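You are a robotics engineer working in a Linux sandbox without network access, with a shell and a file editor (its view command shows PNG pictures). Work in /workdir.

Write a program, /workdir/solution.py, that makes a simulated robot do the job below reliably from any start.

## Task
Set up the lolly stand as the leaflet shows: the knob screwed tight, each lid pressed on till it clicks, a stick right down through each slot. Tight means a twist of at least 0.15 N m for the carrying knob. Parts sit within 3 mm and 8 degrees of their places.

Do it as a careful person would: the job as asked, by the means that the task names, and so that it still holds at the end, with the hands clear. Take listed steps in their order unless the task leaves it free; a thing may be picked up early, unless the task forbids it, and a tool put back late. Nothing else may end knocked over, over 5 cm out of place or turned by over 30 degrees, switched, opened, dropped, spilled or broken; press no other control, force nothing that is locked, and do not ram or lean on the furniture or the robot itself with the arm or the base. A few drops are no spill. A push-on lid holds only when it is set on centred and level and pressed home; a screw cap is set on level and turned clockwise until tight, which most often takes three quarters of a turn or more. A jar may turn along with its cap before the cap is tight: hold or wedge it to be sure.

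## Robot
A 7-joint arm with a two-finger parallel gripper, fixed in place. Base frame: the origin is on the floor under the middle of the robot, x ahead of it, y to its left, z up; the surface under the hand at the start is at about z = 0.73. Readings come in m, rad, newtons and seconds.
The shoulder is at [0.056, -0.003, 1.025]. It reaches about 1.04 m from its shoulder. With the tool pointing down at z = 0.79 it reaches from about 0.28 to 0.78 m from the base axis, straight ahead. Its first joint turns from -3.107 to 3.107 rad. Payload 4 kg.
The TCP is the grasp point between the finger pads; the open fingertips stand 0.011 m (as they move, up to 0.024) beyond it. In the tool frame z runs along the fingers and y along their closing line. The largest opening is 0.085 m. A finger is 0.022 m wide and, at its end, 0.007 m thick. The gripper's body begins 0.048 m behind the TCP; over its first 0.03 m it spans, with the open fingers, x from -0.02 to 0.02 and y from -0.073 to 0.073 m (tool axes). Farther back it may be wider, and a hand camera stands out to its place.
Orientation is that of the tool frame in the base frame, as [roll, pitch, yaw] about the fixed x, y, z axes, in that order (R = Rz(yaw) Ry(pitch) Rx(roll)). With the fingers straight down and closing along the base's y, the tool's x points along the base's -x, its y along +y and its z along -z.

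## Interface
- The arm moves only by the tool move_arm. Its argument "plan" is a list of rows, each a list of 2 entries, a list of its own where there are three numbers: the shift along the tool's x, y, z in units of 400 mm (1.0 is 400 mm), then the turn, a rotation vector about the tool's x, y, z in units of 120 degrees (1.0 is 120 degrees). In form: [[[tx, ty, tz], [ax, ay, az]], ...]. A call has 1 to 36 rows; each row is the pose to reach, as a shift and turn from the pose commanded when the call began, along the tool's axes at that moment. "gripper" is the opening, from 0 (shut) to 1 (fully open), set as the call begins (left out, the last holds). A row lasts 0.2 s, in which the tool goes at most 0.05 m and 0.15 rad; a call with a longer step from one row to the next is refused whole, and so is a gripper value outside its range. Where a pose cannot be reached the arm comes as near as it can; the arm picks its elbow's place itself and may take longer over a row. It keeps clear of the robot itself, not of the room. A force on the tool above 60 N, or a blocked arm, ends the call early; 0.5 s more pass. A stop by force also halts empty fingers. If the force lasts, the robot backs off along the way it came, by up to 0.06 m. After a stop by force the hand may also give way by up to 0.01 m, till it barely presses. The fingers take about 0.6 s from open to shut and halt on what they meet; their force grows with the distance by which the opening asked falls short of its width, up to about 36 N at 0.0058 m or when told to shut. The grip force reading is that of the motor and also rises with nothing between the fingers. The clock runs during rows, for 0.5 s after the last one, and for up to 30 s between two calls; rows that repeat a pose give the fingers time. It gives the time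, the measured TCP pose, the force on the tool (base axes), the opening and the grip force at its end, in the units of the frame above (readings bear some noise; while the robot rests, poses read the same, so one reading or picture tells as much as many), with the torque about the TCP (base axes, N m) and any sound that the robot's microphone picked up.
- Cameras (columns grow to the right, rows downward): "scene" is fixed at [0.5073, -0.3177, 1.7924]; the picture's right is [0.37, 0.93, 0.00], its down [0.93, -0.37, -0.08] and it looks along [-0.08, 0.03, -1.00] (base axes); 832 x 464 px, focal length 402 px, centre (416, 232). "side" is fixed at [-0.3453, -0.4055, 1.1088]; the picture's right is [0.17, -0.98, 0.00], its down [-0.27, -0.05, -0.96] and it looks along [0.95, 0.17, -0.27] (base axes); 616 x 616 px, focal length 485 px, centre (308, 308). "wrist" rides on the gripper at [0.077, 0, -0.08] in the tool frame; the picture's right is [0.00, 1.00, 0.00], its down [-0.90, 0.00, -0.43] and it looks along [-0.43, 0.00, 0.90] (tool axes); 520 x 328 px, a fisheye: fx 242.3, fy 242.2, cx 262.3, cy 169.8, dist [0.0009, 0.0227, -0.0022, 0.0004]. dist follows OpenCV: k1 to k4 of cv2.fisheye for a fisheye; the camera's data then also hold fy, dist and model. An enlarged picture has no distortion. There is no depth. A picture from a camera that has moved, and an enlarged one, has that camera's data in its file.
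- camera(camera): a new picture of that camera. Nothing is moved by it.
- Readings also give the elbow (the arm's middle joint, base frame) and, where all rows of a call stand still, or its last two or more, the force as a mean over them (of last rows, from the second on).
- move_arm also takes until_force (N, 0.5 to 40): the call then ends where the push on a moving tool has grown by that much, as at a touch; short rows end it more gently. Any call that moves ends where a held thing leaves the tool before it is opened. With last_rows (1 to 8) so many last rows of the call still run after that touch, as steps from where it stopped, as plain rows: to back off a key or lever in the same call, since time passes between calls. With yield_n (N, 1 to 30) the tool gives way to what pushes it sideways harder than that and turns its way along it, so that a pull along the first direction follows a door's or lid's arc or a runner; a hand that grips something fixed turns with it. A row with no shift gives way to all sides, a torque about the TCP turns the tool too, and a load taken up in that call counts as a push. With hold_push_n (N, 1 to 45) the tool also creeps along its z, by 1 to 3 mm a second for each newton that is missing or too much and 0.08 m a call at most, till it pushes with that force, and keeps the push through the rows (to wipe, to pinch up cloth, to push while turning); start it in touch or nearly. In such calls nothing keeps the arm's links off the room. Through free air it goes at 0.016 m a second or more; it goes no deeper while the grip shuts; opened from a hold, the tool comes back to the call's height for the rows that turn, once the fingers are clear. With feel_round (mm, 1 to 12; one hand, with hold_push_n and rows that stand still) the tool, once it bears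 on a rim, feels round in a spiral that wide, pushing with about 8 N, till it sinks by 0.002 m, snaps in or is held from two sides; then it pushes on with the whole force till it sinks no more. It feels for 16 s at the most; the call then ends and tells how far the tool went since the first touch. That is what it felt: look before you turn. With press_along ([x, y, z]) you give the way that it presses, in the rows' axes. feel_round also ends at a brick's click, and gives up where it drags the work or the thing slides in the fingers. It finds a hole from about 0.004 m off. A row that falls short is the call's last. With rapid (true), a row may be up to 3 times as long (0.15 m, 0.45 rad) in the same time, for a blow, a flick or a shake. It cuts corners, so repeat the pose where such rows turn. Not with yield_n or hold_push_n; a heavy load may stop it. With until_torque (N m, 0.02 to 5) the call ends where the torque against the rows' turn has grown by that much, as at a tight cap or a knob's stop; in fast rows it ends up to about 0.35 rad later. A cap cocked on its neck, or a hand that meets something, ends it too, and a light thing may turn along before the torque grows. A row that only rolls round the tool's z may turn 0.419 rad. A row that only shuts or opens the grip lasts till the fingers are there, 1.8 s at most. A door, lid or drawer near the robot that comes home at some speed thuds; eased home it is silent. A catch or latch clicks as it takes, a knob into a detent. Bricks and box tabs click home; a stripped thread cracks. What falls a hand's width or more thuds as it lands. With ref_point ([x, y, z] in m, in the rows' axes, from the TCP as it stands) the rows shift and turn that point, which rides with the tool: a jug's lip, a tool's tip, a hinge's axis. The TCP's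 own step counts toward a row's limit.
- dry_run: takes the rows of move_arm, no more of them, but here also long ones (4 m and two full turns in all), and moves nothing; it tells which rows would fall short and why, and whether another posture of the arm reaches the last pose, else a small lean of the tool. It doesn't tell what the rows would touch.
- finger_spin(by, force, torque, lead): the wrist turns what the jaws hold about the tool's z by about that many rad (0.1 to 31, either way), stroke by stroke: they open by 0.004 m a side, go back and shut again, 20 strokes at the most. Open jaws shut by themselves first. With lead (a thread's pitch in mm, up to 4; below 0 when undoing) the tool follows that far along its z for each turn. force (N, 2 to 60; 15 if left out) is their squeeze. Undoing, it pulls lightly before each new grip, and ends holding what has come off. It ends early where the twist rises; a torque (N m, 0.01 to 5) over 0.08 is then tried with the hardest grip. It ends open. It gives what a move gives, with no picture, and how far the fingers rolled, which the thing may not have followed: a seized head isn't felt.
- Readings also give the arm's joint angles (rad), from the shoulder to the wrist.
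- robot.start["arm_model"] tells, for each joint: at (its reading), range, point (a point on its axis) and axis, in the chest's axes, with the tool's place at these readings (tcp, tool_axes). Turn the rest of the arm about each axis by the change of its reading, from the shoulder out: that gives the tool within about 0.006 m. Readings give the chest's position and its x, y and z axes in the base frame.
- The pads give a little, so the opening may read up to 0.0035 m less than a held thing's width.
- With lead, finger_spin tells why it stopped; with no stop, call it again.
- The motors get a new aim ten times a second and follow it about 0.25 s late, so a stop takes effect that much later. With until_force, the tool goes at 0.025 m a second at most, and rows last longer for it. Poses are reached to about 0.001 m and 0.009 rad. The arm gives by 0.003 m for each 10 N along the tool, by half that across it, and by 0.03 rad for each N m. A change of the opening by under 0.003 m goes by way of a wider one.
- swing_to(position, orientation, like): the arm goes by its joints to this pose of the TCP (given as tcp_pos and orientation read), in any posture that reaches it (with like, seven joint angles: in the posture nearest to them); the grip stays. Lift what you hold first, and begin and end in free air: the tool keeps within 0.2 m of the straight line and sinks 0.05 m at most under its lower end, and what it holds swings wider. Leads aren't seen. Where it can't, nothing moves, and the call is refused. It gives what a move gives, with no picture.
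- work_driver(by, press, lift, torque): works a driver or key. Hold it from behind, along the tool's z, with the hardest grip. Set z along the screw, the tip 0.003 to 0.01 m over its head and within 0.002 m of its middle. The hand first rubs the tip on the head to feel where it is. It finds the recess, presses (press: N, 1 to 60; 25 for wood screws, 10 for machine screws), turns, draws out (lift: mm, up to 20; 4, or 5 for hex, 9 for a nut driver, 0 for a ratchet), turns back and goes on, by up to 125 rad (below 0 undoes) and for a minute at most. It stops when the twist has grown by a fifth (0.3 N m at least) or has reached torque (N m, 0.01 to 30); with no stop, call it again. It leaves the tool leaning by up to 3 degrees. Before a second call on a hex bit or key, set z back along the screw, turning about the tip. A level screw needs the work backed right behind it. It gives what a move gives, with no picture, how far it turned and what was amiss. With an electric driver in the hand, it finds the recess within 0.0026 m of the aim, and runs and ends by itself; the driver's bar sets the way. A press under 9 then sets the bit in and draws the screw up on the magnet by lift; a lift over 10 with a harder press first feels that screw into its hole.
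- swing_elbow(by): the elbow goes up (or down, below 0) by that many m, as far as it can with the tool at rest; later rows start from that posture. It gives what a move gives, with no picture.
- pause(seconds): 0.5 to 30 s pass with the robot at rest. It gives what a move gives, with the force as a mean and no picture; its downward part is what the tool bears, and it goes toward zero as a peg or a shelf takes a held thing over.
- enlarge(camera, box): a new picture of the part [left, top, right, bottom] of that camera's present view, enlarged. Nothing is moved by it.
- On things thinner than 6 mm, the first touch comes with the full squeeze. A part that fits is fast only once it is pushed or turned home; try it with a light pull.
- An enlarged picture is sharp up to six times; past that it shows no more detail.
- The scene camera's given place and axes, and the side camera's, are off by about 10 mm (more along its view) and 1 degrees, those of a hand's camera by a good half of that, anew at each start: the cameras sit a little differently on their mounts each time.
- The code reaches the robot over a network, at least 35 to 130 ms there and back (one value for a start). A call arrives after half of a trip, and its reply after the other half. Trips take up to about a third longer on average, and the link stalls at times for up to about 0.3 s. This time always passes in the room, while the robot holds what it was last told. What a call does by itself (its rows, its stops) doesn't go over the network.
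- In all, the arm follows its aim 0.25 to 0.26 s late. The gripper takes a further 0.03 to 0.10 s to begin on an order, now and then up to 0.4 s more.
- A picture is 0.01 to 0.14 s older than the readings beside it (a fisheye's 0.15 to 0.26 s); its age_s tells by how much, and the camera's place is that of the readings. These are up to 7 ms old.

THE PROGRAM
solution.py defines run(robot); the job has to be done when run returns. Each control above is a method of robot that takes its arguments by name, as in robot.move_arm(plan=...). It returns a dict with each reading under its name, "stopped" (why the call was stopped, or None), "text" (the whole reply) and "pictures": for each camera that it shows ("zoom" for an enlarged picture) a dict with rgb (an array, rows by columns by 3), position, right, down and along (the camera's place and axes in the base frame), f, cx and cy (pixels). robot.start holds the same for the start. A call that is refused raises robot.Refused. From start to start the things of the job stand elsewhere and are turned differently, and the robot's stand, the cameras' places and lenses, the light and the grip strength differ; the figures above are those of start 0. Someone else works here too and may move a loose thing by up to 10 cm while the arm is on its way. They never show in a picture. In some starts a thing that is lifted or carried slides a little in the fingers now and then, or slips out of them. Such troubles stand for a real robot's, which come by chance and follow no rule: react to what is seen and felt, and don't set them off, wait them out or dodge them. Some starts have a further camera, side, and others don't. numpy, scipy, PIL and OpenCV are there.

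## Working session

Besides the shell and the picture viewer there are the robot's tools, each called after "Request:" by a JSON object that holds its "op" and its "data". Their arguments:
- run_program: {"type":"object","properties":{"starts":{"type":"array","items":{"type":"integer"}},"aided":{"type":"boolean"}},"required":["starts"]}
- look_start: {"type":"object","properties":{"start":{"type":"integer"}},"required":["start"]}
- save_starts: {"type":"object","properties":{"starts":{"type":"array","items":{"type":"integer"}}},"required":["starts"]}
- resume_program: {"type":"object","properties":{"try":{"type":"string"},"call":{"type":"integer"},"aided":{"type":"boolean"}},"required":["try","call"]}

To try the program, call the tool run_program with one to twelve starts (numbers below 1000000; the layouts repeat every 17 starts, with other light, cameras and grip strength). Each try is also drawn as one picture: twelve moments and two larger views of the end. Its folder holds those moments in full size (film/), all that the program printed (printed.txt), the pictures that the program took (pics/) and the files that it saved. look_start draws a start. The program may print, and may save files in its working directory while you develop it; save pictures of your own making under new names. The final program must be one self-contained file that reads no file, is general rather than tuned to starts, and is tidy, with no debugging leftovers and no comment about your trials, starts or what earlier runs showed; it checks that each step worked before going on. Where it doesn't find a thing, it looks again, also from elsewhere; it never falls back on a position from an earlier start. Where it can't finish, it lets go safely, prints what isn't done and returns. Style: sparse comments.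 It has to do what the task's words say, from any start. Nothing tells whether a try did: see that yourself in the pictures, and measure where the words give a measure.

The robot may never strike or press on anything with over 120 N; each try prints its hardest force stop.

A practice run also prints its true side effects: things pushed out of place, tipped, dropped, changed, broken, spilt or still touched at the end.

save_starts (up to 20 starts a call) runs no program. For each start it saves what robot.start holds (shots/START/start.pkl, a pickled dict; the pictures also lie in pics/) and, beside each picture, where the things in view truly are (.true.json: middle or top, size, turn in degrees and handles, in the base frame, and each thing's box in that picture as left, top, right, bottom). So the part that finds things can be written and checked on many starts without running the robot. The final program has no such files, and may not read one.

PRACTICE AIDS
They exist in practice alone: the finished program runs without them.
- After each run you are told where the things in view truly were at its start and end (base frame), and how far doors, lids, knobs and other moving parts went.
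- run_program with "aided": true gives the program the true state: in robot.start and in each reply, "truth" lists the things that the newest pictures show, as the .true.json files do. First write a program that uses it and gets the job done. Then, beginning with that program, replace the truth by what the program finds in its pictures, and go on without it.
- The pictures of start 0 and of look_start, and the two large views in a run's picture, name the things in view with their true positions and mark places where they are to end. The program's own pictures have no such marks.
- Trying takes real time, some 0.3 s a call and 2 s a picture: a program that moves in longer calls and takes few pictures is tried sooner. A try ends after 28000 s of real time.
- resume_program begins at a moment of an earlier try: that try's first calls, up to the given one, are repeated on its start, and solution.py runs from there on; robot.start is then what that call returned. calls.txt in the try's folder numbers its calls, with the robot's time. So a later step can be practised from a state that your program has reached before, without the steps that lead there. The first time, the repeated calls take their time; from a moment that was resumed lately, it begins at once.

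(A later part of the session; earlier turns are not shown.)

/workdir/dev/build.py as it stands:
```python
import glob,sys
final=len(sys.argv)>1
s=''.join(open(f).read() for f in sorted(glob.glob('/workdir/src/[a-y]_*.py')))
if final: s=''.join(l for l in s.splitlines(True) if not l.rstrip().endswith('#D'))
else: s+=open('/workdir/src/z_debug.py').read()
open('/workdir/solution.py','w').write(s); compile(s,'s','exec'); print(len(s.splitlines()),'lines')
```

```bash
cd /workdir && cat src/b_vision.py src/c_scene.py
```

```text
# ---------------------------------------------------------------- pictures

class View:
    """A picture and its camera. `error` is the mounting error that all wrist views share."""

    def __init__(self, picture, error, width=.085):
        axes = np.array([picture[key] for key in ('right', 'down', 'along')]).T
        self.given = frame(Rotation.from_matrix(axes).as_matrix(), picture['position'])
        self.tool = self.given @ inv(MOUNT)
        self.error, self.width = error, width
        self.focal = np.array([picture['f'], picture.get('fy', picture['f'])])
        self.centre = np.array([picture['cx'], picture['cy']]) - .5
        self.dist = picture.get('dist')
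        self.raw = picture['rgb']  #D
        self.rgb = cv2.GaussianBlur(picture['rgb'].astype(np.float32), (0, 0), .8)
        self.size = np.array(self.rgb.shape[1::-1])
        r, g, b = self.rgb.transpose(2, 0, 1)
        light = (r + g + b) / 3
        self.channels = np.array([light, light, g - (r + b) / 2, r - g, g - b])

    @property
    def pose(self):
        return self.given @ twist(self.error)

    @property
    def eye(self):
        return self.pose[:3, 3]

    def project(self, points):
        local = apply(inv(self.pose), points)
        if self.dist is None:
            return self.centre + self.focal * local[..., :2] / np.maximum(local[..., 2:], 1e-4)
        angle = np.arctan2(norm(local[..., :2]), local[..., 2])
        angle = angle * np.polyval([*self.dist[::-1], 1], np.minimum(angle, 1.3) ** 2)
        return self.centre + self.focal * unit(local[..., :2]) * angle[..., None]

    def covers(self, pixels):
        inside = ((pixels > 3) & (pixels < self.size - 4)).all(-1)
        return inside if self.dist is None else inside & (norm(pixels - self.centre) < 1.08 * self.focal[0])

    def behind_hand(self, points, margin=.0005):
        start, end = apply(inv(self.tool), self.eye), apply(inv(self.tool), points)
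        boxes = hand_boxes(self.width)[:9] + np.array([-margin, margin])[:, None]
        shares = (boxes[None] - start) / (end - start + 1e-9)[:, None, None]
        enter, leave = shares.min(2).max(-1), shares.max(2).min(-1)
        return ((enter < leave) & (enter > 0) & (enter < 1)).any(1)

    def colour(self, channel):
        """Where the picture has a part's colour, whatever the light and the camera's cast."""
        logs = np.log(self.rgb + 8)
        tints = (logs - logs.mean(2, keepdims=True)).reshape(-1, 3)
        bright = self.channels[LIGHT].ravel() > np.median(self.channels[LIGHT])
        r, g, b = (logs - np.median(tints[bright], 0)).transpose(2, 0, 1)
        mask = {GREEN: (g - r > .1) & (g - b > .3), PINK: (r - g > .25) & (b - g > -.06),
                WOOD: (r - g > .1) & (g - b > .17) & (r - b > .4)}[channel]
        return mask.astype(np.float32)

    def sample(self, image, points):
        """An image's values at a grid of points; NaN where the view does not show them."""
        shown = np.ones(image.shape, np.uint8)
        for low, high in hand_boxes(self.width)[:9] if self.dist is not None else []:
            corners = self.project(apply(self.tool, np.array(list(product(*zip(low - .002, high + .002))))))
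            cv2.fillConvexPoly(shown, cv2.convexHull(corners.astype(np.int32)), 0)
        pixels = self.project(points).astype(np.float32)
        values = cv2.remap(np.where(shown, image, np.nan).astype(np.float32), pixels, None, cv2.INTER_LINEAR)
        return np.where(self.covers(pixels), values, np.nan)


class Edges:
    """The strength of a picture's edges across a thing's visible model edges, within a span."""

    def __init__(self, view, thing, others, span, model=None):
        eye = view.eye
        rows = (model or partial(edge_model, thing.kind))(apply(inv(thing.pose), eye))
        points = apply(thing.pose, rows[:, :3])
        ways, out = unit(eye - points), rows[:, 6:9] @ thing.pose[:3, :3].T
        across = unit(np.cross(rows[:, 3:6] @ thing.pose[:3, :3].T, ways))
        across *= np.sign((across * out).sum(1))[:, None]
        points = points + across * rows[:, 10:]
        channel, beside = rows[:, 9].astype(int), points + across * .0006
        hidden = ~view.covers(view.project(points)) | view.behind_hand(beside)
        if model is None:
            behind = thing.blocks(beside, -ways, 1.) & (channel >= GREEN)
            hidden |= behind | thing.blocks(beside + ways * .002, ways, 1.) & (channel != LIGHT)
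        for other in others:
            if other is not thing:
                hidden |= other.blocks(beside, ways, 1.)
        self.points, self.across, channel = points[~hidden], across[~hidden], channel[~hidden]
        self.step = norm(thing.ball()[0] - eye) / view.focal[0]
        self.half = max(int(span / self.step), 3)
        offsets = np.arange(-self.half - 1, self.half + 2) * self.step
        u, v = np.moveaxis(view.project(self.points[:, None] + self.across[:, None] * offsets[:, None]), -1, 0)
        values, light = (map_coordinates(view.channels, [u * 0 + which, v, u], order=1, mode='nearest')
                         for which in (channel[:, None], LIGHT))
        drop = (values[:, :-2] - values[:, 2:]) / (light.mean(1, keepdims=True) + 20)
        self.strength = np.where(channel[:, None] == PLAIN, abs(drop), drop)

    def support(self, shifts):
        """How well the edges would fit, for each shift of the thing."""
        index = np.rint(shifts @ self.across.T / self.step).astype(int) + self.half
        padded = np.pad(np.tanh(np.maximum(self.strength, 0) / .08), ((0, 0), (1, 1)))
        return padded[np.arange(len(padded)), np.clip(index + 1, 0, 2 * self.half + 2)].sum(1)

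    def offsets(self):
        """For each point the distance to the picture's edge, and whether there is one."""
        nearness = np.exp(-.5 * np.linspace(-1, 1, 2 * self.half + 1) ** 2)
        index = np.clip((self.strength * nearness).argmax(1), 1, 2 * self.half - 1)
        before, peak, after = (self.strength[np.arange(len(index)), index + k] for k in (-1, 0, 1))
        fraction = np.clip((after - before) / np.maximum(2 * (2 * peak - before - after), 1e-6), -1, 1)
        return (index - self.half + fraction) * self.step, (peak > .025) & (peak >= before) & (peak >= after)

    def equations(self, about):
        """Weighted rows that tie a small twist of the thing, in the frame `about`, to its edges."""
        offsets, found = self.offsets()
        noise = max(self.step, .0004)
        weight = found / noise / np.sqrt(1 + (offsets / noise) ** 2)
        points, across = apply(inv(about), self.points), self.across @ about[:3, :3]
        return np.c_[across, np.cross(points, across)] * weight[:, None], offsets * weight

    def agreeing(self):
        offsets, found = self.offsets()
        return found & (abs(offsets) < max(self.step, .0006))


STANDING = np.array([.02, .02, 1e-5, 1e-5, 1e-5, .1])


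def fit(views, group, others, search=.004, slack=STANDING, about=None, model=None):
    """Moves a rigid group of things onto its edges in the views. Returns the share that agrees.

    `slack` is how far each part of the twist may be expected to go, in the frame `about`."""
    about = frame(origin=group[0].ball()[0]) if about is None else about
    starts = [thing.pose for thing in group]

    def edges_at(six, span):
        for thing, start in zip(group, starts):
            thing.pose = about @ twist(six) @ inv(about) @ start
        return [Edges(view, thing, others, span, model) for view in views for thing in group]

    six = np.zeros(6)
    edges = edges_at(six, search * 1.5)
    steps = np.arange(-search, search, max(min(e.step for e in edges), search / 25))
    shifts = np.zeros((len(steps) ** 2, 3))
    shifts[:, np.argsort(slack[:3])[1:]] = list(product(steps, steps))
    six[:3] = shifts[sum(e.support(shifts @ about[:3, :3].T) for e in edges).argmax()]
    for span in np.minimum((.003, .002, .0015, .0012, .001), search):
        rows, wanted = zip(*(e.equations(about @ twist(six)) for e in edges_at(six, span)))
        six += np.linalg.lstsq(np.vstack([*rows, np.diag(1 / slack)]), np.r_[np.concatenate(wanted), -six / slack],
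                               rcond=None)[0]
    agreeing = np.concatenate([e.agreeing() for e in edges_at(six, .0015)])
    return agreeing.sum() / max(len(agreeing), 25)


def fit_yaw(view, thing, model, span):
    """Turns a thing about its own axis, within a span, to where the edges of `model` fit best."""
    def support(pose):
        steps = np.linspace(-.0008, .0008, 7)
        edges = Edges(view, Thing(thing.kind, pose), [], .0015, model)
        return edges.support(np.array(list(product(steps, steps, [0]))) @ pose[:3, :3].T).max() / max(len(edges.points), 1)

    poses = [thing.pose @ upright((0, 0, 0), yaw) for yaw in np.arange(-span / 2, span / 2, .04)]
    copy = Thing(thing.kind, max(poses, key=support))
    fit([view], [copy], [], .001, STANDING, copy.pose, model)
    thing.pose = frame(copy.pose[:3, :3], thing.origin)


class Ground:
    """A square of the table, as a grid onto which views are laid flat."""

    def __init__(self, centre, z, half=.55, cell=.0025):
        steps = np.arange(-half, half, cell)
        self.cell = cell
        self.points = np.stack(np.meshgrid(steps, steps, [0.], indexing='ij'), -1)[:, :, 0] + [*centre[:2], z]

    def lay(self, view, image, height=0.):
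        return view.sample(image, self.points + height * UP)

    def slopes(self, view, height=0.):
        """The view's brightness gradient on the grid, squashed to a length under one."""
        light = self.lay(view, np.log(view.channels[LIGHT] + 8), height)
        slope = np.stack(np.gradient(light), -1)
        return slope / (norm(slope) + .04)[..., None]

    def disc(self, radius):
        size = int(radius / self.cell + 1)
        return (np.hypot(*np.mgrid[-size:size + 1, -size:size + 1]) * self.cell <= radius).astype(np.float32)

    def match(self, image, shape, yaws):
        """The pose at which `shape`, a test on level points, correlates best with the image."""
        size = int(.11 / self.cell)
        offsets = np.stack([*np.mgrid[-size:size + 1, -size:size + 1] * self.cell, np.zeros((2 * size + 1,) * 2)], -1)
        best = (-1, None)
        for yaw in yaws:
            pattern = cv2.GaussianBlur(shape(offsets @ turn(yaw * UP)).astype(np.float32), (0, 0), .8)
            padded = np.nan_to_num(image).astype(np.float32) + .01 * (np.indices(image.shape).sum(0) % 2).astype(np.float32)
            scores = cv2.matchTemplate(padded, pattern, cv2.TM_CCOEFF_NORMED)
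            i, j = np.unravel_index(scores.argmax(), scores.shape)
            if scores[i, j] > best[0]:
                best = (scores[i, j], upright(self.points[i + size, j + size], yaw))
        return best

    def line(self, slopes, length, angles):
        """The straight edge of that length that brightens most toward one of the angles."""
        best = (-1, None)
        grid = np.stack(np.meshgrid(np.arange(.1, .55, self.cell), np.arange(-.55, .55, .005), [0.], indexing='ij'), -1)[:, :, 0]
        for angle in angles:
            points = apply(upright(self.points.mean((0, 1)), angle), grid)
            cells = ((points - self.points[0, 0]) / self.cell)[..., 1::-1].astype(np.float32)
            local = cv2.remap((slopes @ turn(angle * UP)[:2, :2]).astype(np.float32), cells, None, cv2.INTER_LINEAR)
            scores = cv2.blur(local[..., 0] - abs(local[..., 1]), (int(length / .005), 1), borderType=cv2.BORDER_CONSTANT)
            if scores.max() > best[0]:
                best = (scores.max(), upright(points.reshape(-1, 3)[scores.argmax()], angle))
        return best

    def peaks(self, scores, least):
        tops = (scores == maximum_filter(scores, 9)) & (scores > least)
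        return self.points[tops][np.argsort(-scores[tops])]


def mean_of(layers, doubt=0.):
    """The mean over the layers that have a value; `doubt` counts against thin evidence."""
    return np.nansum(layers, 0) / np.maximum(np.isfinite(layers).sum(0) + doubt, 1e-6)


# ---------------------------------------------------------------- the scene

COLOUR = {'lid': PINK, 'knob': PINK, 'mould': GREEN, 'stick': WOOD, 'rack': WOOD}
# Height and radius of level cuts that lie inside a standing part.
CUTS = {'lid': [(.007, .021)],
        'knob': [(.007, .01), (.025, .008), (.047, .015)],
        'mould': [(.005, .013), (.035, .016), (.07, .018)]}


class Scene:
    """What is known of the table: its height, the things on it and what the hand must keep off."""

    def __init__(self):
        self.error = np.zeros(6)
        self.table = .73
        self.things = []
        self.clutter = np.zeros((0, 4))
        self.walls = []
        self.leaflet = np.zeros((0, 4))

    def columns(self, *without):
        return np.vstack([self.clutter, self.leaflet, *(t.columns() for t in self.things if t not in without)])

    def wall_gap(self, points):
        return min([.015 - apply(inv(wall), points)[..., 0].max() for wall in self.walls], default=1.)

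    def rough_middles(self, picture):
        """Where the green and the pink parts gather, from the room's camera."""
        view = View(picture, np.zeros(6))
        ground = Ground(np.zeros(2), self.table, 1.1, .005)
        middles = []
        for channel in (GREEN, PINK):
            points = ground.points[ground.lay(view, view.colour(channel), .03) > .5]
            points = points[norm(points[:, :2]) < 1.]
            middles.append(np.median(points, 0) if len(points) > 20 else None)
        return middles

    def find_holder(self, view, centre, height=0.):
        ground = Ground(centre, self.table + height)
        light = ground.lay(view, np.log(view.channels[LIGHT] + 8), .003)
        blur = [cv2.GaussianBlur(layer.astype(np.float32), (0, 0), 5) for layer in (np.nan_to_num(light), np.isfinite(light))]
        relief = np.clip(light - blur[0] / (blur[1] + 1e-6), -.15, .15)
        shape = Thing('holder', np.eye(4))
        score, pose = ground.match(relief, lambda points: shape.contains(points + .002 * UP), np.radians(np.arange(0, 60, 5)))
        log('holder score', score)  #D
        return Thing('holder', pose) if score > .3 else None

    def sight_holder(self, view, centre):
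        """The holder as a view shows it before calibration, when it may seem too near or too far."""
        for height in (0, .015, -.015, .03, -.03):
            if holder := self.find_holder(view, centre, height):
                shares = [fit([view], [holder], [], .005, np.array([.02, .02, .02, .02, .02, .1])) for _ in range(2)]
                if shares[-1] > .75:
                    return holder
        return None

    def find_base(self, views, centre):
        ground = Ground(centre, self.table)
        rims = mean_of([norm(ground.slopes(view, .003)) for view in views], .5)
        score, pose = ground.match(rims, lambda points: abs(norm(points) - .078) < .002, [0.])
        base = Thing('base', pose)
        share = fit(views, [base], self.things)
        log('base score', score, share)  #D
        return base if score > .3 and share > .25 else None

    def wood(self, views, centre):
        ground = Ground(centre, self.table, .6, .004)
        return ground, mean_of([ground.lay(view, view.colour(WOOD), RACK[2] - .005) for view in views], .3)

    def find_rack(self, views, centre):
        ground, wood = self.wood(views, centre)
        score, pose = ground.match(wood, lambda points: (abs(points) < RACK).all(-1), np.radians(np.arange(0, 180, 4)))
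        rack = Thing('rack', pose)
        share = fit(views, [rack], self.things, .008)
        log('rack score', score, share)  #D
        return rack if score > .5 and share > .2 else None

    def find_clutter(self, views, centre, rack):
        """Other wooden things on the table, which may be tall."""
        ground, wood = self.wood(views, centre)
        solid = ground.points[::2, ::2][cv2.erode(wood, np.ones((3, 3)))[::2, ::2] > .7]
        solid = solid[(abs(apply(inv(rack.pose), solid)) > RACK + .02).any(1)]
        self.clutter = np.c_[solid + .1 * UP, np.full(len(solid), .006)]

    def find_bounds(self, views, centre, outward):
        """The leaflet that leans behind the parts, and the table's sides, where walls may rise."""
        ground = Ground(centre, self.table)
        slopes = mean_of([ground.slopes(view) for view in views], .5)
        score, leaflet = ground.line(slopes, .41, outward + np.radians(np.arange(-65, 65, .5)))
        log('leaflet', score, leaflet[:3, 3], bearing(leaflet[:3, 0]))  #D
        if score > .3:
            outward = bearing(leaflet[:3, 0])
            places = np.array([(x, y, 1.1 * x) for x in np.arange(.01, .21, .02) for y in np.arange(-.22, .23, .02)])
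            self.leaflet = np.c_[apply(leaflet, places), np.full(len(places), .014)]
        sides = [ground.line(-slopes, .5, outward + np.radians(side + np.arange(-25, 25, .5))) for side in (90, -90)]
        log('walls', [(round(s, 2), p[:2, 3], bearing(p[:3, 0])) for s, p in sides])  #D
        self.walls = [pose for score, pose in sides if score > .3]

    def find_standing(self, kind, views, centre, half=.55):
        """The standing parts of a kind, best first, that are not among the known things."""
        ground, layers = Ground(centre, self.table, half), []
        for view in views:
            mask, filled = view.colour(COLOUR[kind]), []
            for z, radius in CUTS[kind]:
                flat, disc = ground.lay(view, mask, z), ground.disc(radius)
                share, shown = (cv2.filter2D(layer.astype(np.float32), -1, disc / disc.sum())
                                for layer in (np.nan_to_num(flat), np.isfinite(flat)))
                filled.append(np.where(shown > .9, share, np.nan))
            layers.append(np.mean(filled, 0))
        found = []
        for place in ground.peaks(mean_of(layers, .1), .65)[:25]:
            part = Thing(kind, upright(place))
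            taken = np.vstack([self.leaflet[:, :3], *(t.origin for t in self.things + [t for _, t in found])])
            if norm(taken[:, :2] - place[:2]).min() < .025:
                continue
            share = fit(views, [part], self.things, .006)
            log('  ', kind, part.origin, round(share, 2))  #D
            if share > .45:
                found.append((share, part))
        return [part for _, part in sorted(found, key=lambda pair: -pair[0])]

    def find_fallen(self, kind, views, centre, half):
        """A part of that kind that lies on its side, if there is one."""
        ground, shape = Ground(centre, self.table, half), Thing(kind, LYING[kind])
        height, layers = shape.ball()[0][2], []
        for view in views:
            mask = view.colour(COLOUR[kind])
            for thing in self.things:
                pixels = view.project(thing.outline())
                if COLOUR.get(thing.kind) == COLOUR[kind] and view.covers(pixels).any():
                    cv2.fillConvexPoly(mask, cv2.convexHull(pixels.astype(np.int32)), np.nan)
            layers.append(ground.lay(view, mask, height))
        score, pose = ground.match(mean_of(layers, .3) ** 2, lambda points: shape.contains(points + height * UP),
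                                   np.radians(np.arange(0, 180, 6)))
        parts = [Thing(kind, pose @ upright((0, 0, 0), yaw) @ shape.pose) for yaw in (0, np.pi)]
        if kind == 'stick':
            parts = [max(parts, key=lambda part: norm(part.origin))]
        shares = [[fit(views, [part], self.things, search) for search in (.01, .005)][-1] for part in parts]
        log('fallen', kind, score, shares, parts[np.argmax(shares)].ball()[0])  #D
        return [parts[np.argmax(shares)]] if score > .45 and max(shares) > .3 else []

    def calibrate(self, views, things):
        """Fits the camera's mounting error, the table's height and the standing things together."""
        for span in (.003, .003, .002, .0015, .001, .001):
            blocks, wanted = [], []
            for view, (k, thing) in product(views, enumerate(things)):
                edges = Edges(view, thing, self.things, span)
                if edges.agreeing().sum() < .3 * len(edges.points):
                    continue
                own, offsets = edges.equations(thing.pose)
                block = np.zeros((len(own), 7 + 3 * len(things)))
                block[:, :6], block[:, 6] = -edges.equations(view.pose)[0], own[:, 2]
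                block[:, 7 + 3 * k:10 + 3 * k] = own[:, [0, 1, 5]]
                blocks.append(block)
                wanted.append(offsets)
            damping = np.diag(np.full(7 + 3 * len(things), 30.))
            change = np.linalg.lstsq(np.vstack([*blocks, damping]), np.r_[np.concatenate(wanted), 0 * damping[0]], rcond=None)[0]
            self.shift_calibration(change[:7])
            for thing, (x, y, yaw) in zip(things, change[7:].reshape(-1, 3)):
                thing.pose = thing.pose @ upright((x, y, 0), yaw)
        log('calibrated', self.error, self.table, np.median(abs(np.concatenate(wanted))))  #D

    def shift_calibration(self, change):
        error = twist(self.error) @ twist(change[:6])
        self.error[:] = *error[:3, 3], *rotvec(error[:3, :3])
        self.table += change[6]
        for thing in self.things:
            thing.pose = raised(thing.pose, change[6])

    def calibrate_roughly(self, views, centre):
        """A first calibration, from where the holder seems to lie in each view. Returns the holder."""
        seen = []
        for view in views:
            if holder := self.sight_holder(view, centre):
                edges = Edges(view, holder, [], .002)
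                offsets, good = edges.offsets()[0], edges.agreeing()
                seen.append((view, holder, edges.points[good], edges.across[good], offsets[good]))
        if len(seen) < 4:
            return None
        holder = Thing('holder', upright([*seen[0][1].origin[:2], self.table], seen[0][1].yaw))
        sights = []
        for view, own, points, across, offsets in seen:
            relabel = upright((0, 0, 0), own.yaw - holder.yaw - wrap(own.yaw - holder.yaw, np.pi / 3))
            sights.append((view, apply(relabel @ inv(own.pose), points), across @ view.pose[:3, :3],
                           apply(inv(view.pose), points + across * offsets[:, None])))
        for _ in range(5):
            rows, wanted = [np.diag(np.repeat([.03, 0], [7, 3]))], [np.zeros(10)]
            for view, model, across, found in sights:
                points = apply(inv(view.pose) @ holder.pose, model)
                normal = across @ (inv(view.pose) @ holder.pose)[:3, :3]
                rows.append(np.c_[-across, -np.cross(points, across), normal[:, [2, 0, 1]], np.cross(model, normal)[:, 2]])
                wanted.append(((found - points) * across).sum(1))
            change = np.linalg.lstsq(np.vstack(rows), np.concatenate(wanted), rcond=None)[0]
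            self.shift_calibration(change[:7])
            holder.pose = holder.pose @ upright((*change[7:9], change[6]), change[9])
        log('rough', len(seen), self.error, self.table, np.median(abs(np.concatenate(wanted))))  #D
        return holder
```

```bash
cd /workdir && sed -n 1,290p src/f_job.py
```

```text
# ---------------------------------------------------------------- the job

STEPS = {'holder': 1, 'knob': 1, 'mould': 6, 'lid': 6, 'stick': 6}
# Heights of seated parts over the table, and of the knob where it first meets its thread.
SEATED = {'holder': .0565, 'knob': .0785, 'mould': .0085, 'lid': .073, 'stick': .012}
THREAD_START = .0868
# How far over its seat a part may seem to stop and still be in it.
LEEWAY = {'holder': .01, 'knob': .0035, 'mould': .025, 'lid': .03, 'stick': .015}
# The span within which a lid may roll between the fingers.
LID_PLAY = 1.2
IN_FINGERS = np.array([.004, .002, .004, .003, .03, .003])
NEARLY_SEATED = np.array([.01, .01, .003, 1e-5, 1e-5, .1])


def vacant(seats, parts):
    return [seat for seat in seats if all(norm(seat.pose[:2, 3] - part.origin[:2]) > .015 for part in parts)]


def shift_group(group, member, found, period):
    """Moves a group so that a member comes to where it was found, turning it as little as its symmetry allows."""
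    move = upright(found.origin, member.yaw + wrap(found.yaw - member.yaw, period)) @ inv(member.pose)
    for thing in group:
        thing.pose = move @ thing.pose


class Job:
    def __init__(self, robot):
        self.robot, self.arm, self.scene = robot, Arm(robot), Scene()
        self.planner = Planner(self.arm, self.scene)
        self.stand, self.places = [], []
        self.hold = self.lost = self.rack = self.centre = None

    def loose(self, kind):
        return [thing for thing in self.scene.things if thing.kind == kind and thing not in self.stand]

    def fitted(self, kind):
        return [thing for thing in self.stand if thing.kind == kind]

    def to_do(self, kind):
        return STEPS[kind] - len(self.fitted(kind))

    def racked(self):
        return [self.rack, *(stick for stick in self.loose('stick') if not stick.fallen)]

    def slots(self):
        return [Thing('stick', self.rack.pose @ upright(slot + .008 * UP)) for slot in SLOTS]

    def outward(self, place):
        return bearing(place - self.arm.shoulder)

    # ------------------------------------------------------------ moving and looking

    def carry_along(self):
        """Keeps a held part's pose up to date, and notices if it has slipped out."""
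        if hold := self.hold:
            hold.part.pose = self.arm.pose @ hold.in_hand
            if self.arm.width < max(hold.handling.width - .008, .001):
                self.hold, hold.part.pose = None, hold.rest
                log('DROPPED', hold.part.origin, [(t['centre'], t['tilt']) for t in self.robot.camera(camera='scene').get('truth', []) if hold.part.kind in t['name'] and (t['tilt'] > 5 or norm(t['centre'][:2] - hold.part.origin[:2]) < .025)])  #D
                # A stick mostly falls back into its slot.
                if hold.part.kind != 'stick':
                    self.lose(hold.part)
                raise Setback('the stick has slipped out')

    def travel(self, goal, opening=None):
        arm = self.arm
        self.carry_along()
        way = self.planner.way(goal, max(arm.width, opening or 0), self.hold and self.hold.part)
        if self.hold and apart(arm.pose, way[0], .01, 1):
            test_drop(self, way)  #D
            arm.move(way[0])
            self.carry_along()
        arm.move(*way, **({} if opening is None else {'gripper': opening / .085}))
        arm.raise_elbow()
        self.carry_along()

    def look(self, *balls):
        view = self.arm.look(self.scene.error, *balls)
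        self.carry_along()
        snap(self, view)  #D
        return view

    def stand_off(self, place, height, heading=None, tilt=None):
        """Brings the camera to a height over a place."""
        reach = norm((place - self.arm.shoulder)[:2])
        place = place + level(self.outward(place)) * max(.34 - reach, 0)
        axes = attitude(self.outward(place) if heading is None else heading,
                        np.clip(reach - .05, .25, .7) if tilt is None else tilt)
        with suppress(Setback):
            self.travel(self.planner.inland(frame(axes, [*place[:2], self.scene.table + height] - axes @ MOUNT[:3, 3])))
        if self.arm.pose[2, 3] > self.scene.table + .22:
            self.arm.face_forward()

    def views_round(self, centre, spread, height, side=1):
        """One view after another, from places round a centre."""
        for ahead, aside in ((-1, 1), (-1, -1), (.7, 1), (0, -1), (-1.3, 0), (0, 1.6), (1, 0), (0, 0)):
            self.stand_off(apply(upright(centre, self.outward(centre)), spread * np.array([ahead, aside * side, 0])), height)
            yield self.look()

    # ------------------------------------------------------------ finding things

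    def rough_middles(self):
        picture = self.robot.start['pictures']['scene']
        for swing in (.5, -1., 0.):
            middles = self.scene.rough_middles(picture)
            if all(middle is not None for middle in middles):
                return middles
            self.arm.move(upright((0, 0, 0), -swing * np.sign(self.arm.pose[1, 3]) / 2) @ self.arm.pose)
            picture = self.robot.camera(camera='scene')['pictures']['scene']
        raise Unfinished('the parts are nowhere to be seen')

    def calibrate(self, first):
        """Views the holder from all sides to learn how the camera sits and how high the table is."""
        scene, outward = self.scene, self.outward(self.centre)
        holder, views = scene.sight_holder(first, self.centre), self.views_round(self.centre, .1, .4)
        while not holder and (view := next(views, None)):
            holder = scene.sight_holder(view, self.centre)
        if not holder:
            raise Unfinished('the ring holder is nowhere to be seen')
        wide, close = [first], []
        for share in (.3, .4):
            place = self.centre + share * (holder.origin - self.centre) - .03 * level(outward)
            toward = wrap(bearing(holder.origin - place) - outward)
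            for height, back, tilt in ((.35, 0, .7), (.33, 1.57, .3), (.31, min(3.1, abs(toward) + 2.4), -.1)):
                self.stand_off(place, height, outward + toward - back * np.sign(toward), tilt)
                wide.append(self.look())
                close.append(self.look(holder.ball()))
            if found := scene.calibrate_roughly(wide, self.centre):
                scene.things.append(found)
                scene.calibrate(wide + close, [found])
                return wide
        raise Unfinished('the ring holder cannot be made out')

    def survey(self):
        arm, scene = self.arm, self.scene
        green, pink = self.rough_middles()
        self.centre = centre = (green + pink) / 2
        outward = self.outward(centre)
        arm.face_forward()
        with suppress(Setback):
            arm.move(frame(arm.pose[:3, :3], centre - .1 * level(outward) + .31 * UP))
        self.stand_off(centre, .42, outward, .5)
        views = self.calibrate(self.look())
        scene.find_bounds(views, centre, outward)
        for count, view in enumerate(self.views_round(centre, .16, .36, np.sign(wrap(self.outward(green) - outward)))):
            views.append(view)
            if count < 2:
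                continue
            for kind in CUTS:
                if missing := STEPS[kind] - len(self.loose(kind)):
                    scene.things += scene.find_standing(kind, views, centre)[:missing]
            for kind, find in (('base', scene.find_base), ('rack', scene.find_rack)):
                if not self.loose(kind):
                    scene.things += filter(None, [find(views, centre)])
            missing = [kind for kind in ('base', 'rack', *CUTS) if len(self.loose(kind)) < STEPS.get(kind, 1)]
            log('missing', missing)  #D
            if not missing:
                break
        if not self.loose('base') or not self.loose('rack'):
            raise Unfinished(f'not found: {", ".join(missing)}')
        self.stand, (self.rack,) = self.loose('base'), self.loose('rack')
        self.places = np.array([thing.origin for thing in scene.things])
        scene.find_clutter(views, centre, self.rack)
        scene.things += self.slots()
        compare(self, *scene.things)  #D

    def lose(self, part):
        self.scene.things.remove(part)
        self.lost = part
        raise Setback(f'the {part.kind} is not where it was')

    def search(self, kind):
        """Looks for missing parts, first round the one last lost and then all over the table."""
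        scene, views = self.scene, []
        areas = [(self.lost.origin, .06, .28, .3, 5)] if self.lost else []
        self.lost = None
        for centre, spread, height, half, count in [*areas, (self.centre, .16, .36, .6, 8)]:
            for view in islice(self.views_round(centre, spread, height), count):
                views = views[-3:] + [view]
                if len(views) < 3:
                    continue
                found = scene.find_standing(kind, views, centre, half) if kind in CUTS else []
                if kind in LYING and not found:
                    found = scene.find_fallen(kind, views, centre, half)
                if kind == 'holder' and (holder := scene.find_holder(view, centre)):
                    found = [holder] if fit(views, [holder], scene.things) > .4 else []
                scene.things += found[:self.to_do(kind) - len(self.loose(kind))]
                if len(self.loose(kind)) == self.to_do(kind):
                    return
        if not self.loose(kind):
            raise Unfinished(f'a {kind} is nowhere to be seen')

    def follow(self, group, find, period):
        """Finds the stand or the rack again, with all that is on it, when it is not where it was."""
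        views = []
        for view in self.views_round(group[0].origin, .08, .34):
            views = views[-3:] + [view]
            if len(views) > 2 and (found := find(views, group[0].origin)):
                log('followed', found.kind, change(group[0].pose, found.pose))  #D
                return shift_group(group, group[0], found, period)

    def locate(self, part, span=np.pi):
        """Looks closely at a loose part, and gives it up if it is no longer about where it was."""
        group = self.racked() if part in self.racked() else [part]
        view = self.look(group[0].ball())
        before = part.pose  #D
        share = fit([view], group, self.scene.things, .008)
        if part.kind == 'lid':
            fit_yaw(view, part, slot_edges, span)
        log('located', part.kind, 'share %.2f' % share, change(before, part.pose))  #D
        compare(self, part)  #D
        if self.rack not in group and share < (.3 if part.fallen else .45):
            self.lose(part)
        if share < .14:
            self.follow(group, self.scene.find_rack, np.pi)
            raise Setback('the rack is not where it was')

    def view_stand(self):
        """Measures the stand from straight above, with the turn of the post or of the holder on it."""
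        base, scene = self.stand[0], self.scene
        for _ in range(3):
            self.stand_off(base.origin, .27, tilt=.5)
            view = self.look((base.origin + .04 * UP, .1))
            for holder in self.fitted('holder'):
                if found := scene.find_holder(view, base.origin, SEATED['holder']):
                    shift_group(self.stand, holder, found, np.pi / 3)
            share = [fit([view], self.stand, scene.things, search) for search in (.008, .003)][-1]
            log('stand share', share)  #D
            if share > .35:
                break
            self.follow(self.stand, scene.find_base, .001)
        else:
            raise Unfinished('the stand cannot be made out')
        if not self.fitted('holder'):
            view = self.look((base.origin + .075 * UP, .015))
            fit([view], [base], [], .003)
            fit_yaw(view, base, post_edges, np.pi / 3)
        compare(self, *self.stand[:2])  #D

    # ------------------------------------------------------------ handling a part

    def pick(self, part, grip, places):
        arm, handling = self.arm, handling_of(part)
        for _ in range(4):
            planned = part.pose @ grip
            self.travel(raised(planned, .03), handling.opening)
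            self.locate(part)
            if not apart(planned, part.pose @ grip, .006, .1):
                break
            if (grip := self.planner.grip(part, places)) is None:
                raise Setback(f'the {part.kind} cannot be taken as it lies')
        else:
            raise Setback(f'the {part.kind} does not keep still')
        goal = part.pose @ grip
        if apart(planned, goal, .003, .05):
            arm.move(raised(goal, .03))
        if arm.feel(goal, 5, .008) and arm.pose[2, 3] - goal[2, 3] > .004:
            raise Setback(f'the fingers met something on their way to the {part.kind}')
        arm.run([arm.pose])
        self.locate(part, LID_PLAY)
        if apart(arm.pose, part.pose @ grip, .005, .15):
            raise Setback(f'the {part.kind} is not between the fingers')
        arm.grip(0)
        log('gripped', arm.width)  #D
        if not max(handling.width - .0045, .001) < arm.width < handling.width + .003:
            empty = arm.width < .001
            arm.grip(handling.opening)
            if empty:
                self.lose(part)
            raise Setback(f'the fingers have not closed well on the {part.kind}')
        self.hold = Hold(part, arm.pose)

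    def check_grip(self, view):
        """Measures how far the held part has slid or turned in the fingers."""
        hold, kind = self.hold, self.hold.part.kind
        gripped = part = Thing(kind, view.tool @ hold.gripped)
        if kind != 'stick':
            slack = IN_FINGERS + [0, 0, 0, 0, 0, .05 * (kind == 'holder')]
            trials = [Thing(kind, raised(gripped.pose, -slide)) for slide in (0, .004, .008, .012)]
            shares = [fit([view], [trial], [], .003, slack, view.tool) for trial in trials]
            best = trials[np.argmax(shares)]
            log('in hand', kind, np.round(shares, 2), change(gripped.pose, best.pose))  #D
            if max(shares) > .6 and apart(gripped.pose, best.pose, .0025, .03):
                part = best
                log('SLID')  #D
        if kind == 'lid':
            fit_yaw(view, part, slot_edges, LID_PLAY)
        hold.in_hand = inv(view.tool) @ part.pose
```

```bash
cd /workdir && sed -n 290,545p src/f_job.py
```

```text
        hold.in_hand = inv(view.tool) @ part.pose
        self.carry_along()
        compare(self, part)  #D

    def check_stand(self, view, host):
        before = host.pose  #D
        share = fit([view], self.stand, self.scene.things)
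        log('stand', 'share %.2f' % share, change(before, host.pose))  #D
        if share < .25:
            self.put_down()
            self.view_stand()
            raise Setback('the stand is not where it was')
        if host.kind in ('mould', 'lid'):
            before = host.pose
            share = fit([view], [host], self.scene.things, .002, STANDING / 10)
            log('host', host.kind, 'share %.2f' % share, change(before, host.pose))  #D
            if share < .5:
                host.pose = before
        compare(self, host)  #D

    def place(self, seats):
        """Sets the held part into one of the seats and lets go."""
        arm, hold, part = self.arm, self.hold, self.hold.part
        entry = hold.handling.entry
        for _ in range(3):
            seat, by = self.planner.seat(hold, seats)
            if seat is None:
                self.put_down()
                raise Setback(f'the {part.kind} cannot be set in as it is held')
            planned = hold.tool(seat.pose @ by)
            self.travel(raised(planned, entry + .033))
            view = self.look(part.ball(), (seat.pose[:3, 3] + entry * UP, .06 if part.kind == 'knob' else .035))
            self.check_grip(view)
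            self.check_stand(view, seat.host)
            goal = hold.tool(seat.pose @ by)
            if not apart(planned, goal, .005, .08):
                break
        else:
            raise Setback(f'the {part.kind} does not keep still in the fingers')
        if not arm.feel(raised(goal, entry + .006), 4):
            arm.settle(raised(goal, entry + .006))
        self.lower(goal)
        if part.kind == 'lid':
            self.press_home(goal)
        self.hold, part.pose = None, seat.pose @ by
        self.stand.append(part)
        if part.kind == 'knob':
            self.screw_tight()
            part.pose = raised(part.pose, SEATED['knob'] - THREAD_START)
        else:
            arm.grip(hold.handling.opening)

    def lower(self, goal):
        """Lowers the held part till it bears on its seat, stirring it if it is held up on the way."""
        arm, hold = self.arm, self.hold
        for attempt in range(3):
            if attempt:
                self.stir(raised(goal, arm.pose[2, 3] - goal[2, 3] - .002) @ hold.in_hand, .001 * (attempt + .5))
            touched = arm.feel(raised(goal, -.008), 4)
            log('touch', touched, (arm.pose[:3, 3] - goal[:3, 3]) * 1e3)  #D
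            if not touched:
                raise Setback(f'the {hold.part.kind} has met no seat')
            if arm.pose[2, 3] - goal[2, 3] < LEEWAY[hold.part.kind]:
                return
        raise Setback(f'the {hold.part.kind} has not gone down into its seat')

    def stir(self, middle, radius):
        """Moves the held part in a small spiral and turns it to and fro, so that it finds its way in."""
        self.arm.run([self.hold.tool(middle @ upright(radius * np.sin(phase / 4) * level(phase), .07 * np.sin(phase / 2)))
                      for phase in np.linspace(0, 4 * np.pi, 17)])

    def press_home(self, goal):
        arm = self.arm
        for force in (0, 8, 16, 28):
            if force:
                arm.feel(raised(arm.pose, -max(arm.pose[2, 3] - goal[2, 3], 0) - .001 * force - .003), force, .002)
                log('press', force, (arm.pose[:3, 3] - goal[:3, 3]) * 1e3)  #D
            if 'snap' in str(arm.reply.get('heard')):
                return
        raise Setback('the lid has not clicked')

    def screw_tight(self):
        arm = self.arm
        for _ in range(12):
            arm.reply = self.robot.finger_spin(by=20, force=15, torque=.06, lead=1.25)
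            arm.pose = arm.measured()
            trace(arm, 'spin', {})  #D
            with suppress(Setback):
                if arm.reply['stopped'] and abs(arm.reply['fingers rolled']) < 3 and self.tighten():
                    return
        raise Unfinished('the knob does not get tight')

    def tighten(self):
        """Twists the knob while pressing on it, so that the stand cannot turn. Returns whether it is tight."""
        arm, place = self.arm, self.arm.pose[:3, 3]
        arm.move(frame(attitude(self.outward(place) + .5, 0), place), gripper=HANDLING['knob'].opening / .085)
        arm.grip(0)
        borne = 0
        for torque in (.15, .2, .24, .24, .28, .28):
            arm.run([arm.pose] * 3, hold_push_n=8)
            twisted = arm.reply['moment'][2]
            if arm.run([arm.pose @ upright((0, 0, 0), .015 * k) for k in range(1, 13)], hold_push_n=8, until_torque=torque):
                borne = max(borne, torque + min(twisted, 0))
            elif torque > .24:
                break
        log('borne', borne)  #D
        arm.grip(HANDLING['knob'].opening)
        arm.pose = arm.measured()
        return borne > .19

    def confirm(self, part):
        """Backs off a part that has been let go and looks at how it sits."""
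        arm, expected = self.arm, part.pose
        arm.move(raised(arm.pose, .035))
        if part.kind == 'stick':
            return
        view = self.look(part.ball())
        share = fit([view], [part], self.scene.things, .003, NEARLY_SEATED)
        log('seated', part.kind, 'share %.2f' % share, change(expected, part.pose))  #D
        if part.kind in ('holder', 'mould') and (share < .4 or apart(expected, part.pose, .005, .2)):
            self.stand.remove(part)
            raise Setback(f'the {part.kind} does not sit right')
        part.pose = raised(part.pose, expected[2, 3] - part.origin[2]) if share > .4 else expected
        if part.kind == 'lid':
            self.straighten(view, part, bearing(expected[:3, 0]))
        compare(self, part)  #D

    def straighten(self, view, lid, yaw):
        """Turns a lid, and its mould with it, if its slot is askew."""
        arm = self.arm
        fit_yaw(view, lid, slot_edges, LID_PLAY)
        log('askew', np.degrees(wrap(yaw - lid.yaw, np.pi)))  #D
        if abs(askew := wrap(yaw - lid.yaw, np.pi)) > .085:
            arm.feel(raised(arm.pose, -.033), 5, .008)
            arm.grip(0)
            arm.move(upright(lid.origin, askew) @ inv(upright(lid.origin)) @ arm.pose)
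            arm.grip(HANDLING['lid'].opening)
            arm.move(raised(arm.pose, .035))
            fit_yaw(self.look(lid.ball()), lid, slot_edges, LID_PLAY)

    def put_down(self):
        """Stands the held part on its resting place."""
        arm, hold = self.arm, self.hold
        self.travel(raised(hold.tool(hold.rest), .05))
        self.check_grip(self.look(hold.part.ball()))
        arm.feel(raised(hold.tool(hold.rest), -.008), 3)
        arm.grip(hold.handling.opening)
        self.hold, hold.part.pose = None, hold.rest
        arm.move(raised(arm.pose, .04))

    def free_spots(self, part):
        """Clear places in easy reach, between those where the parts first stood."""
        places = ((self.places[:, None] + self.places) / 2)[np.triu_indices(len(self.places))]
        places = places[abs(norm((places - self.arm.shoulder)[:, :2]) - .47) < .15]
        columns, spots = self.scene.columns(part), []
        room = (cdist(places[:, :2], columns[:, :2]) - columns[:, 3]).min(1)
        for place in places[np.argsort(-room)][:np.sum(room >= min(room.max(), .05))]:
            if all(norm(place - spot) > .05 for spot in spots):
                spots.append(place)
        return spots[:6]

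    def destinations(self, part, seats):
        """Where a part may be taken, best first: to a seat, to stand on a free spot, or to lie there more handily."""
        if part.kind == 'stick' or not part.fallen:
            yield seats
        spots = self.free_spots(part)
        if part.kind in CUTS:
            yield [Thing(part.kind, upright(spot)) for spot in spots]
        if part.fallen:
            yield [Thing(part.kind, upright(spot, self.outward(spot) + yaw) @ LYING[part.kind])
                   for spot in spots[:3] for yaw in (2.5, np.pi, -2.5)]

    def take(self, part, seats):
        for places in self.destinations(part, seats):
            if (grip := self.planner.grip(part, places)) is not None:
                break
        else:
            raise Unfinished(f'there is no room to take the {part.kind} to its place')
        self.pick(part, grip, places)
        if places is not seats:
            place, by = self.planner.seat(self.hold, places)
            self.hold.parking, self.hold.rest = True, place.pose @ by if place else part.pose

    # ------------------------------------------------------------ the leaflet's steps

    def seats(self, kind):
        base = self.stand[0]
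        if kind == 'holder':
            return [Seat(base, upright(SEATED[kind] * UP))]
        if kind == 'knob':
            return [Seat(base, upright(THREAD_START * UP))]
        holder = self.fitted('holder')[0]
        if kind == 'mould':
            return [Seat(holder, upright(ring + (SEATED[kind] - SEATED['holder']) * UP)) for ring in RINGS]
        # The leaflet shows all slots parallel, along a pair of spokes.
        outward = self.outward(base.origin)
        slots = outward + wrap(holder.yaw - outward, np.pi / 3)
        return [Seat(host, upright((SEATED[kind] - SEATED[host.kind]) * UP, (slots - host.yaw) * (kind == 'lid')))
                for host in self.fitted('mould' if kind == 'lid' else 'lid')]

    def advance(self, kind, seats):
        """Does the next thing toward filling the seats."""
        if not self.hold:
            if self.lost or not self.loose(kind):
                self.search(kind)
            fallen = [part for part in self.loose(kind) if part.fallen]
            self.take(self.planner.hardest(fallen or self.loose(kind)), seats)
        if self.hold.parking:
            self.put_down()
        else:
            self.place(seats)
            self.confirm(self.stand[-1])

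    def assemble(self, kind):
        if kind in ('holder', 'knob', 'mould'):
            self.view_stand()
        seats, trouble = self.seats(kind), f'the {kind} cannot be brought to its place'
        for _ in range(STEPS[kind] + 16):
            try:
                self.advance(kind, vacant(seats, self.fitted(kind)))
            except Setback as setback:
                log('SETBACK', setback)  #D
                trouble = str(setback)
                with suppress(Setback):
                    self.carry_along()
                with suppress(Setback):
                    self.arm.move(raised(self.arm.pose, .04 + (self.hold.handling.entry if self.hold else 0)))
            if not self.to_do(kind):
                return
        raise Unfinished(trouble)

    def withdraw(self):
        if self.hold:
            self.put_down()
        self.arm.move(raised(self.arm.pose, max(self.scene.table + .25 - self.arm.pose[2, 3], 0)))


def run(robot):
    job = Job(robot)
    try:
        job.survey()
        for kind in STEPS:
            job.assemble(kind)
    except (Unfinished, Setback, robot.Refused) as reason:
        print(f'Stopped: {reason}.')
    try:
        job.withdraw()
    except (Setback, robot.Refused) as reason:
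        print(f'Could not clear the hand away: {reason}.')
    left = ', '.join(f'{job.to_do(kind)} x {kind}' for kind in STEPS if job.to_do(kind))
    print(f'Not fitted: {left}.' if left else 'The lolly stand is set up.')
```

```bash
cd /workdir && sed -i "s/^DROPS = .*/DROPS = {'lid': 3, 'stick': 3}/" src/z_debug.py && python dev/build.py && ls runs | tail -20
```

```text
1607 lines
014_start44
014_start45
015_start46
015_start47
015_start48
015_start49
015_start50
015_start51
015_start52
015_start53
015_start54
015_start55
015_start56
015_start57
016_start46
016_start56
016_start57
016_start58
016_start59
016_start60
```

Request:
{"op": "run_program", "data": {"starts": [35,37,40,42], "aided": true}}

```text
start 35: the program ran to its end; ended at 807 s after 342 calls; force stops 0; side effects: none; picture: runs/017_start35/film.png
truly, at the start (base frame, m): lolly stand base middle [0.615, 0.023, 0.777], turned -90.0 degrees; ring holder middle [0.725, 0.25, 0.741], turned -60.0 degrees; lolly mould middle [0.451, -0.222, 0.767], turned -119.0 degrees; lolly stick middle [0.727, -0.104, 0.795], turned -5.0 degrees; lolly mould middle [0.736, -0.025, 0.767], turned 9.0 degrees; lolly stick middle [0.724, -0.136, 0.795], turned -5.0 degrees; lolly mould middle [0.689, -0.349, 0.767], turned -178.0 degrees; lolly stick middle [0.721, -0.17, 0.795], turned -5.0 degrees; lolly mould middle [0.502, -0.145, 0.767], turned -165.0 degrees; lolly stick middle [0.718, -0.2, 0.795], turned -5.0 degrees; lolly mould middle [0.587, -0.196, 0.767], turned 72.0 degrees; lolly stick middle [0.715, -0.234, 0.795], turned -5.0 degrees; lolly mould middle [0.803, -0.305, 0.767], turned -67.0 degrees; lolly stick middle [0.712, -0.264, 0.795], turned -5.0 degrees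; carrying knob middle [0.381, -0.053, 0.759], turned -146.0 degrees; mould lid middle [0.474, 0.273, 0.741], turned 92.0 degrees
truly, at the end (base frame, m): lolly stand base middle [0.614, 0.026, 0.777], turned -91.0 degrees; ring holder middle [0.614, 0.027, 0.798], turned -91.0 degrees; lolly mould middle [0.612, -0.035, 0.776], turned -1.0 degrees; lolly stick middle [0.727, -0.104, 0.795], turned -5.0 degrees; lolly mould middle [0.668, 0.056, 0.776], turned 82.0 degrees; lolly stick middle [0.724, -0.136, 0.795], turned -5.0 degrees; lolly mould middle [0.666, -0.004, 0.776], turned -127.0 degrees; lolly stick middle [0.721, -0.17, 0.795], turned -5.0 degrees; lolly mould middle [0.614, 0.088, 0.776], turned -61.0 degrees; lolly stick middle [0.718, -0.2, 0.795], turned -5.0 degrees; lolly mould middle [0.56, 0.06, 0.776], turned 57.0 degrees; lolly stick middle [0.715, -0.234, 0.795], turned -5.0 degrees; lolly mould middle [0.56, -0.003, 0.776], turned -15.0 degrees; lolly stick middle [0.712, -0.264, 0.795], turned -5.0 degrees; carrying knob middle [0.614, 0.026, 0.838], turned -152.0 degrees; mould lid middle [0.666, -0.004, 0.814], turned 30.0 degrees
Stopped: there is no room to take the lid to its place.
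Not fitted: 1 x lid, 6 x stick.

start 37: the program ran to its end; ended at 861 s after 395 calls; force stops 0; side effects: none; picture: runs/017_start37/film.png
truly, at the start (base frame, m): lolly stand base middle [0.671, 0.107, 0.777], turned -87.0 degrees; ring holder middle [0.735, 0.348, 0.741], turned -60.0 degrees; lolly mould middle [0.486, 0.137, 0.767], turned -85.0 degrees; lolly stick middle [0.725, -0.061, 0.795], turned -1.0 degrees; lolly mould middle [0.839, -0.227, 0.767], turned -14.0 degrees; lolly stick middle [0.724, -0.093, 0.795], turned -1.0 degrees; lolly mould middle [0.398, -0.125, 0.767], turned 34.0 degrees; lolly stick middle [0.724, -0.127, 0.795], turned -1.0 degrees; lolly mould middle [0.529, -0.055, 0.767], turned 119.0 degrees; lolly stick middle [0.724, -0.157, 0.795], turned -1.0 degrees; lolly mould middle [0.54, 0.025, 0.767], turned -154.0 degrees; lolly stick middle [0.723, -0.191, 0.795], turned -1.0 degrees; lolly mould middle [0.584, -0.153, 0.767], turned -94.0 degrees; lolly stick middle [0.723, -0.221, 0.795], turned -1.0 degrees; carrying knob middle [0.418, 0.095, 0.759], turned -21.0 degrees; mould lid middle [0.487, 0.442, 0.741], turned -176.0 degrees
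truly, at the end (base frame, m): lolly stand base middle [0.672, 0.108, 0.777], turned -89.0 degrees; ring holder middle [0.672, 0.108, 0.798], turned -88.0 degrees; lolly mould middle [0.727, 0.08, 0.776], turned -108.0 degrees; lolly stick middle [0.725, -0.063, 0.795], turned -1.0 degrees; lolly mould middle [0.618, 0.138, 0.776], turned 34.0 degrees; lolly stick middle [0.724, -0.095, 0.795], turned -1.0 degrees; lolly mould middle [0.62, 0.076, 0.776], turned 85.0 degrees; lolly stick middle [0.724, -0.127, 0.795], turned -1.0 degrees; lolly mould middle [0.725, 0.141, 0.776], turned 158.0 degrees; lolly stick middle [0.724, -0.159, 0.795], turned -1.0 degrees; lolly mould middle [0.67, 0.171, 0.776], turned -120.0 degrees; lolly stick middle [0.723, -0.191, 0.795], turned -1.0 degrees; lolly mould middle [0.675, 0.047, 0.776], turned -120.0 degrees; lolly stick middle [0.634, -0.095, 0.731], turned 160.0 degrees; carrying knob middle [0.672, 0.108, 0.838], turned -32.0 degrees; mould lid middle [0.675, 0.047, 0.814], turned 32.0 degrees
Stopped: there is no room to take the stick to its place.
Not fitted: 6 x stick.

start 40: the program ran to its end; ended at 1134 s after 480 calls; force stops 0; side effects: none; picture: runs/017_start40/film.png
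truly, at the start (base frame, m): lolly stand base middle [0.628, 0.327, 0.777], turned -3.0 degrees; ring holder middle [0.731, 0.553, 0.741], turned -60.0 degrees; lolly mould middle [0.364, 0.24, 0.767], turned 130.0 degrees; lolly stick middle [0.751, 0.18, 0.795], turned -9.0 degrees; lolly mould middle [0.628, -0.026, 0.767], turned 92.0 degrees; lolly stick middle [0.747, 0.148, 0.795], turned -9.0 degrees; lolly mould middle [0.55, 0.114, 0.767], turned -121.0 degrees; lolly stick middle [0.741, 0.114, 0.795], turned -9.0 degrees; lolly mould middle [0.442, 0.294, 0.767], turned 36.0 degrees; lolly stick middle [0.737, 0.085, 0.795], turned -9.0 degrees; lolly mould middle [0.805, -0.074, 0.767], turned 87.0 degrees; lolly stick middle [0.732, 0.051, 0.795], turned -9.0 degrees; lolly mould middle [0.648, 0.144, 0.767], turned -57.0 degrees; lolly stick middle [0.728, 0.022, 0.795], turned -9.0 degrees; carrying knob middle [0.372, 0.348, 0.759], turned -175.0 degrees; mould lid middle [0.344, 0.57, 0.741], turned -22.0 degrees
truly, at the end (base frame, m): lolly stand base middle [0.625, 0.329, 0.777], turned -6.0 degrees; ring holder middle [0.625, 0.329, 0.798], turned -127.0 degrees; lolly mould middle [0.65, 0.272, 0.776], turned 71.0 degrees; lolly stick middle [0.751, 0.18, 0.795], turned -9.0 degrees; lolly mould middle [0.6, 0.386, 0.776], turned 160.0 degrees; lolly stick middle [0.747, 0.148, 0.795], turned -9.0 degrees; lolly mould middle [0.687, 0.321, 0.776], turned -112.0 degrees; lolly stick middle [0.741, 0.114, 0.795], turned -9.0 degrees; lolly mould middle [0.661, 0.378, 0.776], turned 52.0 degrees; lolly stick middle [0.737, 0.085, 0.795], turned -9.0 degrees; lolly mould middle [0.564, 0.335, 0.776], turned 126.0 degrees; lolly stick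 middle [0.732, 0.051, 0.795], turned -9.0 degrees; lolly mould middle [0.588, 0.279, 0.776], turned -11.0 degrees; lolly stick middle [0.728, 0.022, 0.795], turned -9.0 degrees; carrying knob middle [0.625, 0.329, 0.838], turned 179.0 degrees; mould lid middle [0.344, 0.57, 0.741], turned -22.0 degrees
Stopped: the lid is not where it was.
Not fitted: 6 x lid, 6 x stick.

start 42: the program ran to its end; ended at 839 s after 378 calls; force stops 0; side effects: none; picture: runs/017_start42/film.png
truly, at the start (base frame, m): lolly stand base middle [0.558, 0.154, 0.777], turned 161.0 degrees; ring holder middle [0.732, 0.396, 0.741], turned -57.0 degrees; lolly mould middle [0.347, 0.093, 0.767], turned 65.0 degrees; lolly stick middle [0.698, -0.014, 0.795], turned 7.0 degrees; lolly mould middle [0.407, 0.236, 0.767], turned -1.0 degrees; lolly stick middle [0.701, -0.046, 0.795], turned 7.0 degrees; lolly mould middle [0.614, -0.09, 0.767], turned -2.0 degrees; lolly stick middle [0.706, -0.08, 0.795], turned 7.0 degrees; lolly mould middle [0.699, 0.157, 0.767], turned 20.0 degrees; lolly stick middle [0.709, -0.109, 0.795], turned 7.0 degrees; lolly mould middle [0.435, -0.068, 0.767], turned 34.0 degrees; lolly stick middle [0.713, -0.143, 0.795], turned 7.0 degrees; lolly mould middle [0.523, -0.107, 0.767], turned -80.0 degrees; lolly stick middle [0.717, -0.173, 0.795], turned 7.0 degrees; carrying knob middle [0.349, 0.269, 0.759], turned 78.0 degrees; mould lid middle [0.336, 0.357, 0.741], turned 87.0 degrees
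truly, at the end (base frame, m): lolly stand base middle [0.557, 0.153, 0.777], turned 160.0 degrees; ring holder middle [0.556, 0.152, 0.798], turned -80.0 degrees; lolly mould middle [0.614, 0.131, 0.776], turned 67.0 degrees; lolly stick middle [0.698, -0.014, 0.795], turned 7.0 degrees; lolly mould middle [0.545, 0.213, 0.776], turned 63.0 degrees; lolly stick middle [0.701, -0.046, 0.795], turned 7.0 degrees; lolly mould middle [0.603, 0.191, 0.776], turned 44.0 degrees; lolly stick middle [0.706, -0.08, 0.795], turned 7.0 degrees; lolly mould middle [0.509, 0.112, 0.776], turned 23.0 degrees; lolly stick middle [0.709, -0.109, 0.795], turned 7.0 degrees; lolly mould middle [0.497, 0.173, 0.776], turned 13.0 degrees; lolly stick middle [0.713, -0.143, 0.795], turned 7.0 degrees; lolly mould middle [0.566, 0.091, 0.776], turned 35.0 degrees; lolly stick middle [0.717, -0.173, 0.795], turned 7.0 degrees; carrying knob middle [0.557, 0.153, 0.838], turned 81.0 degrees; mould lid middle [0.566, 0.091, 0.814], turned 40.0 degrees
Stopped: there is no room to take the lid to its place.
Not fitted: 1 x lid, 6 x stick.
```

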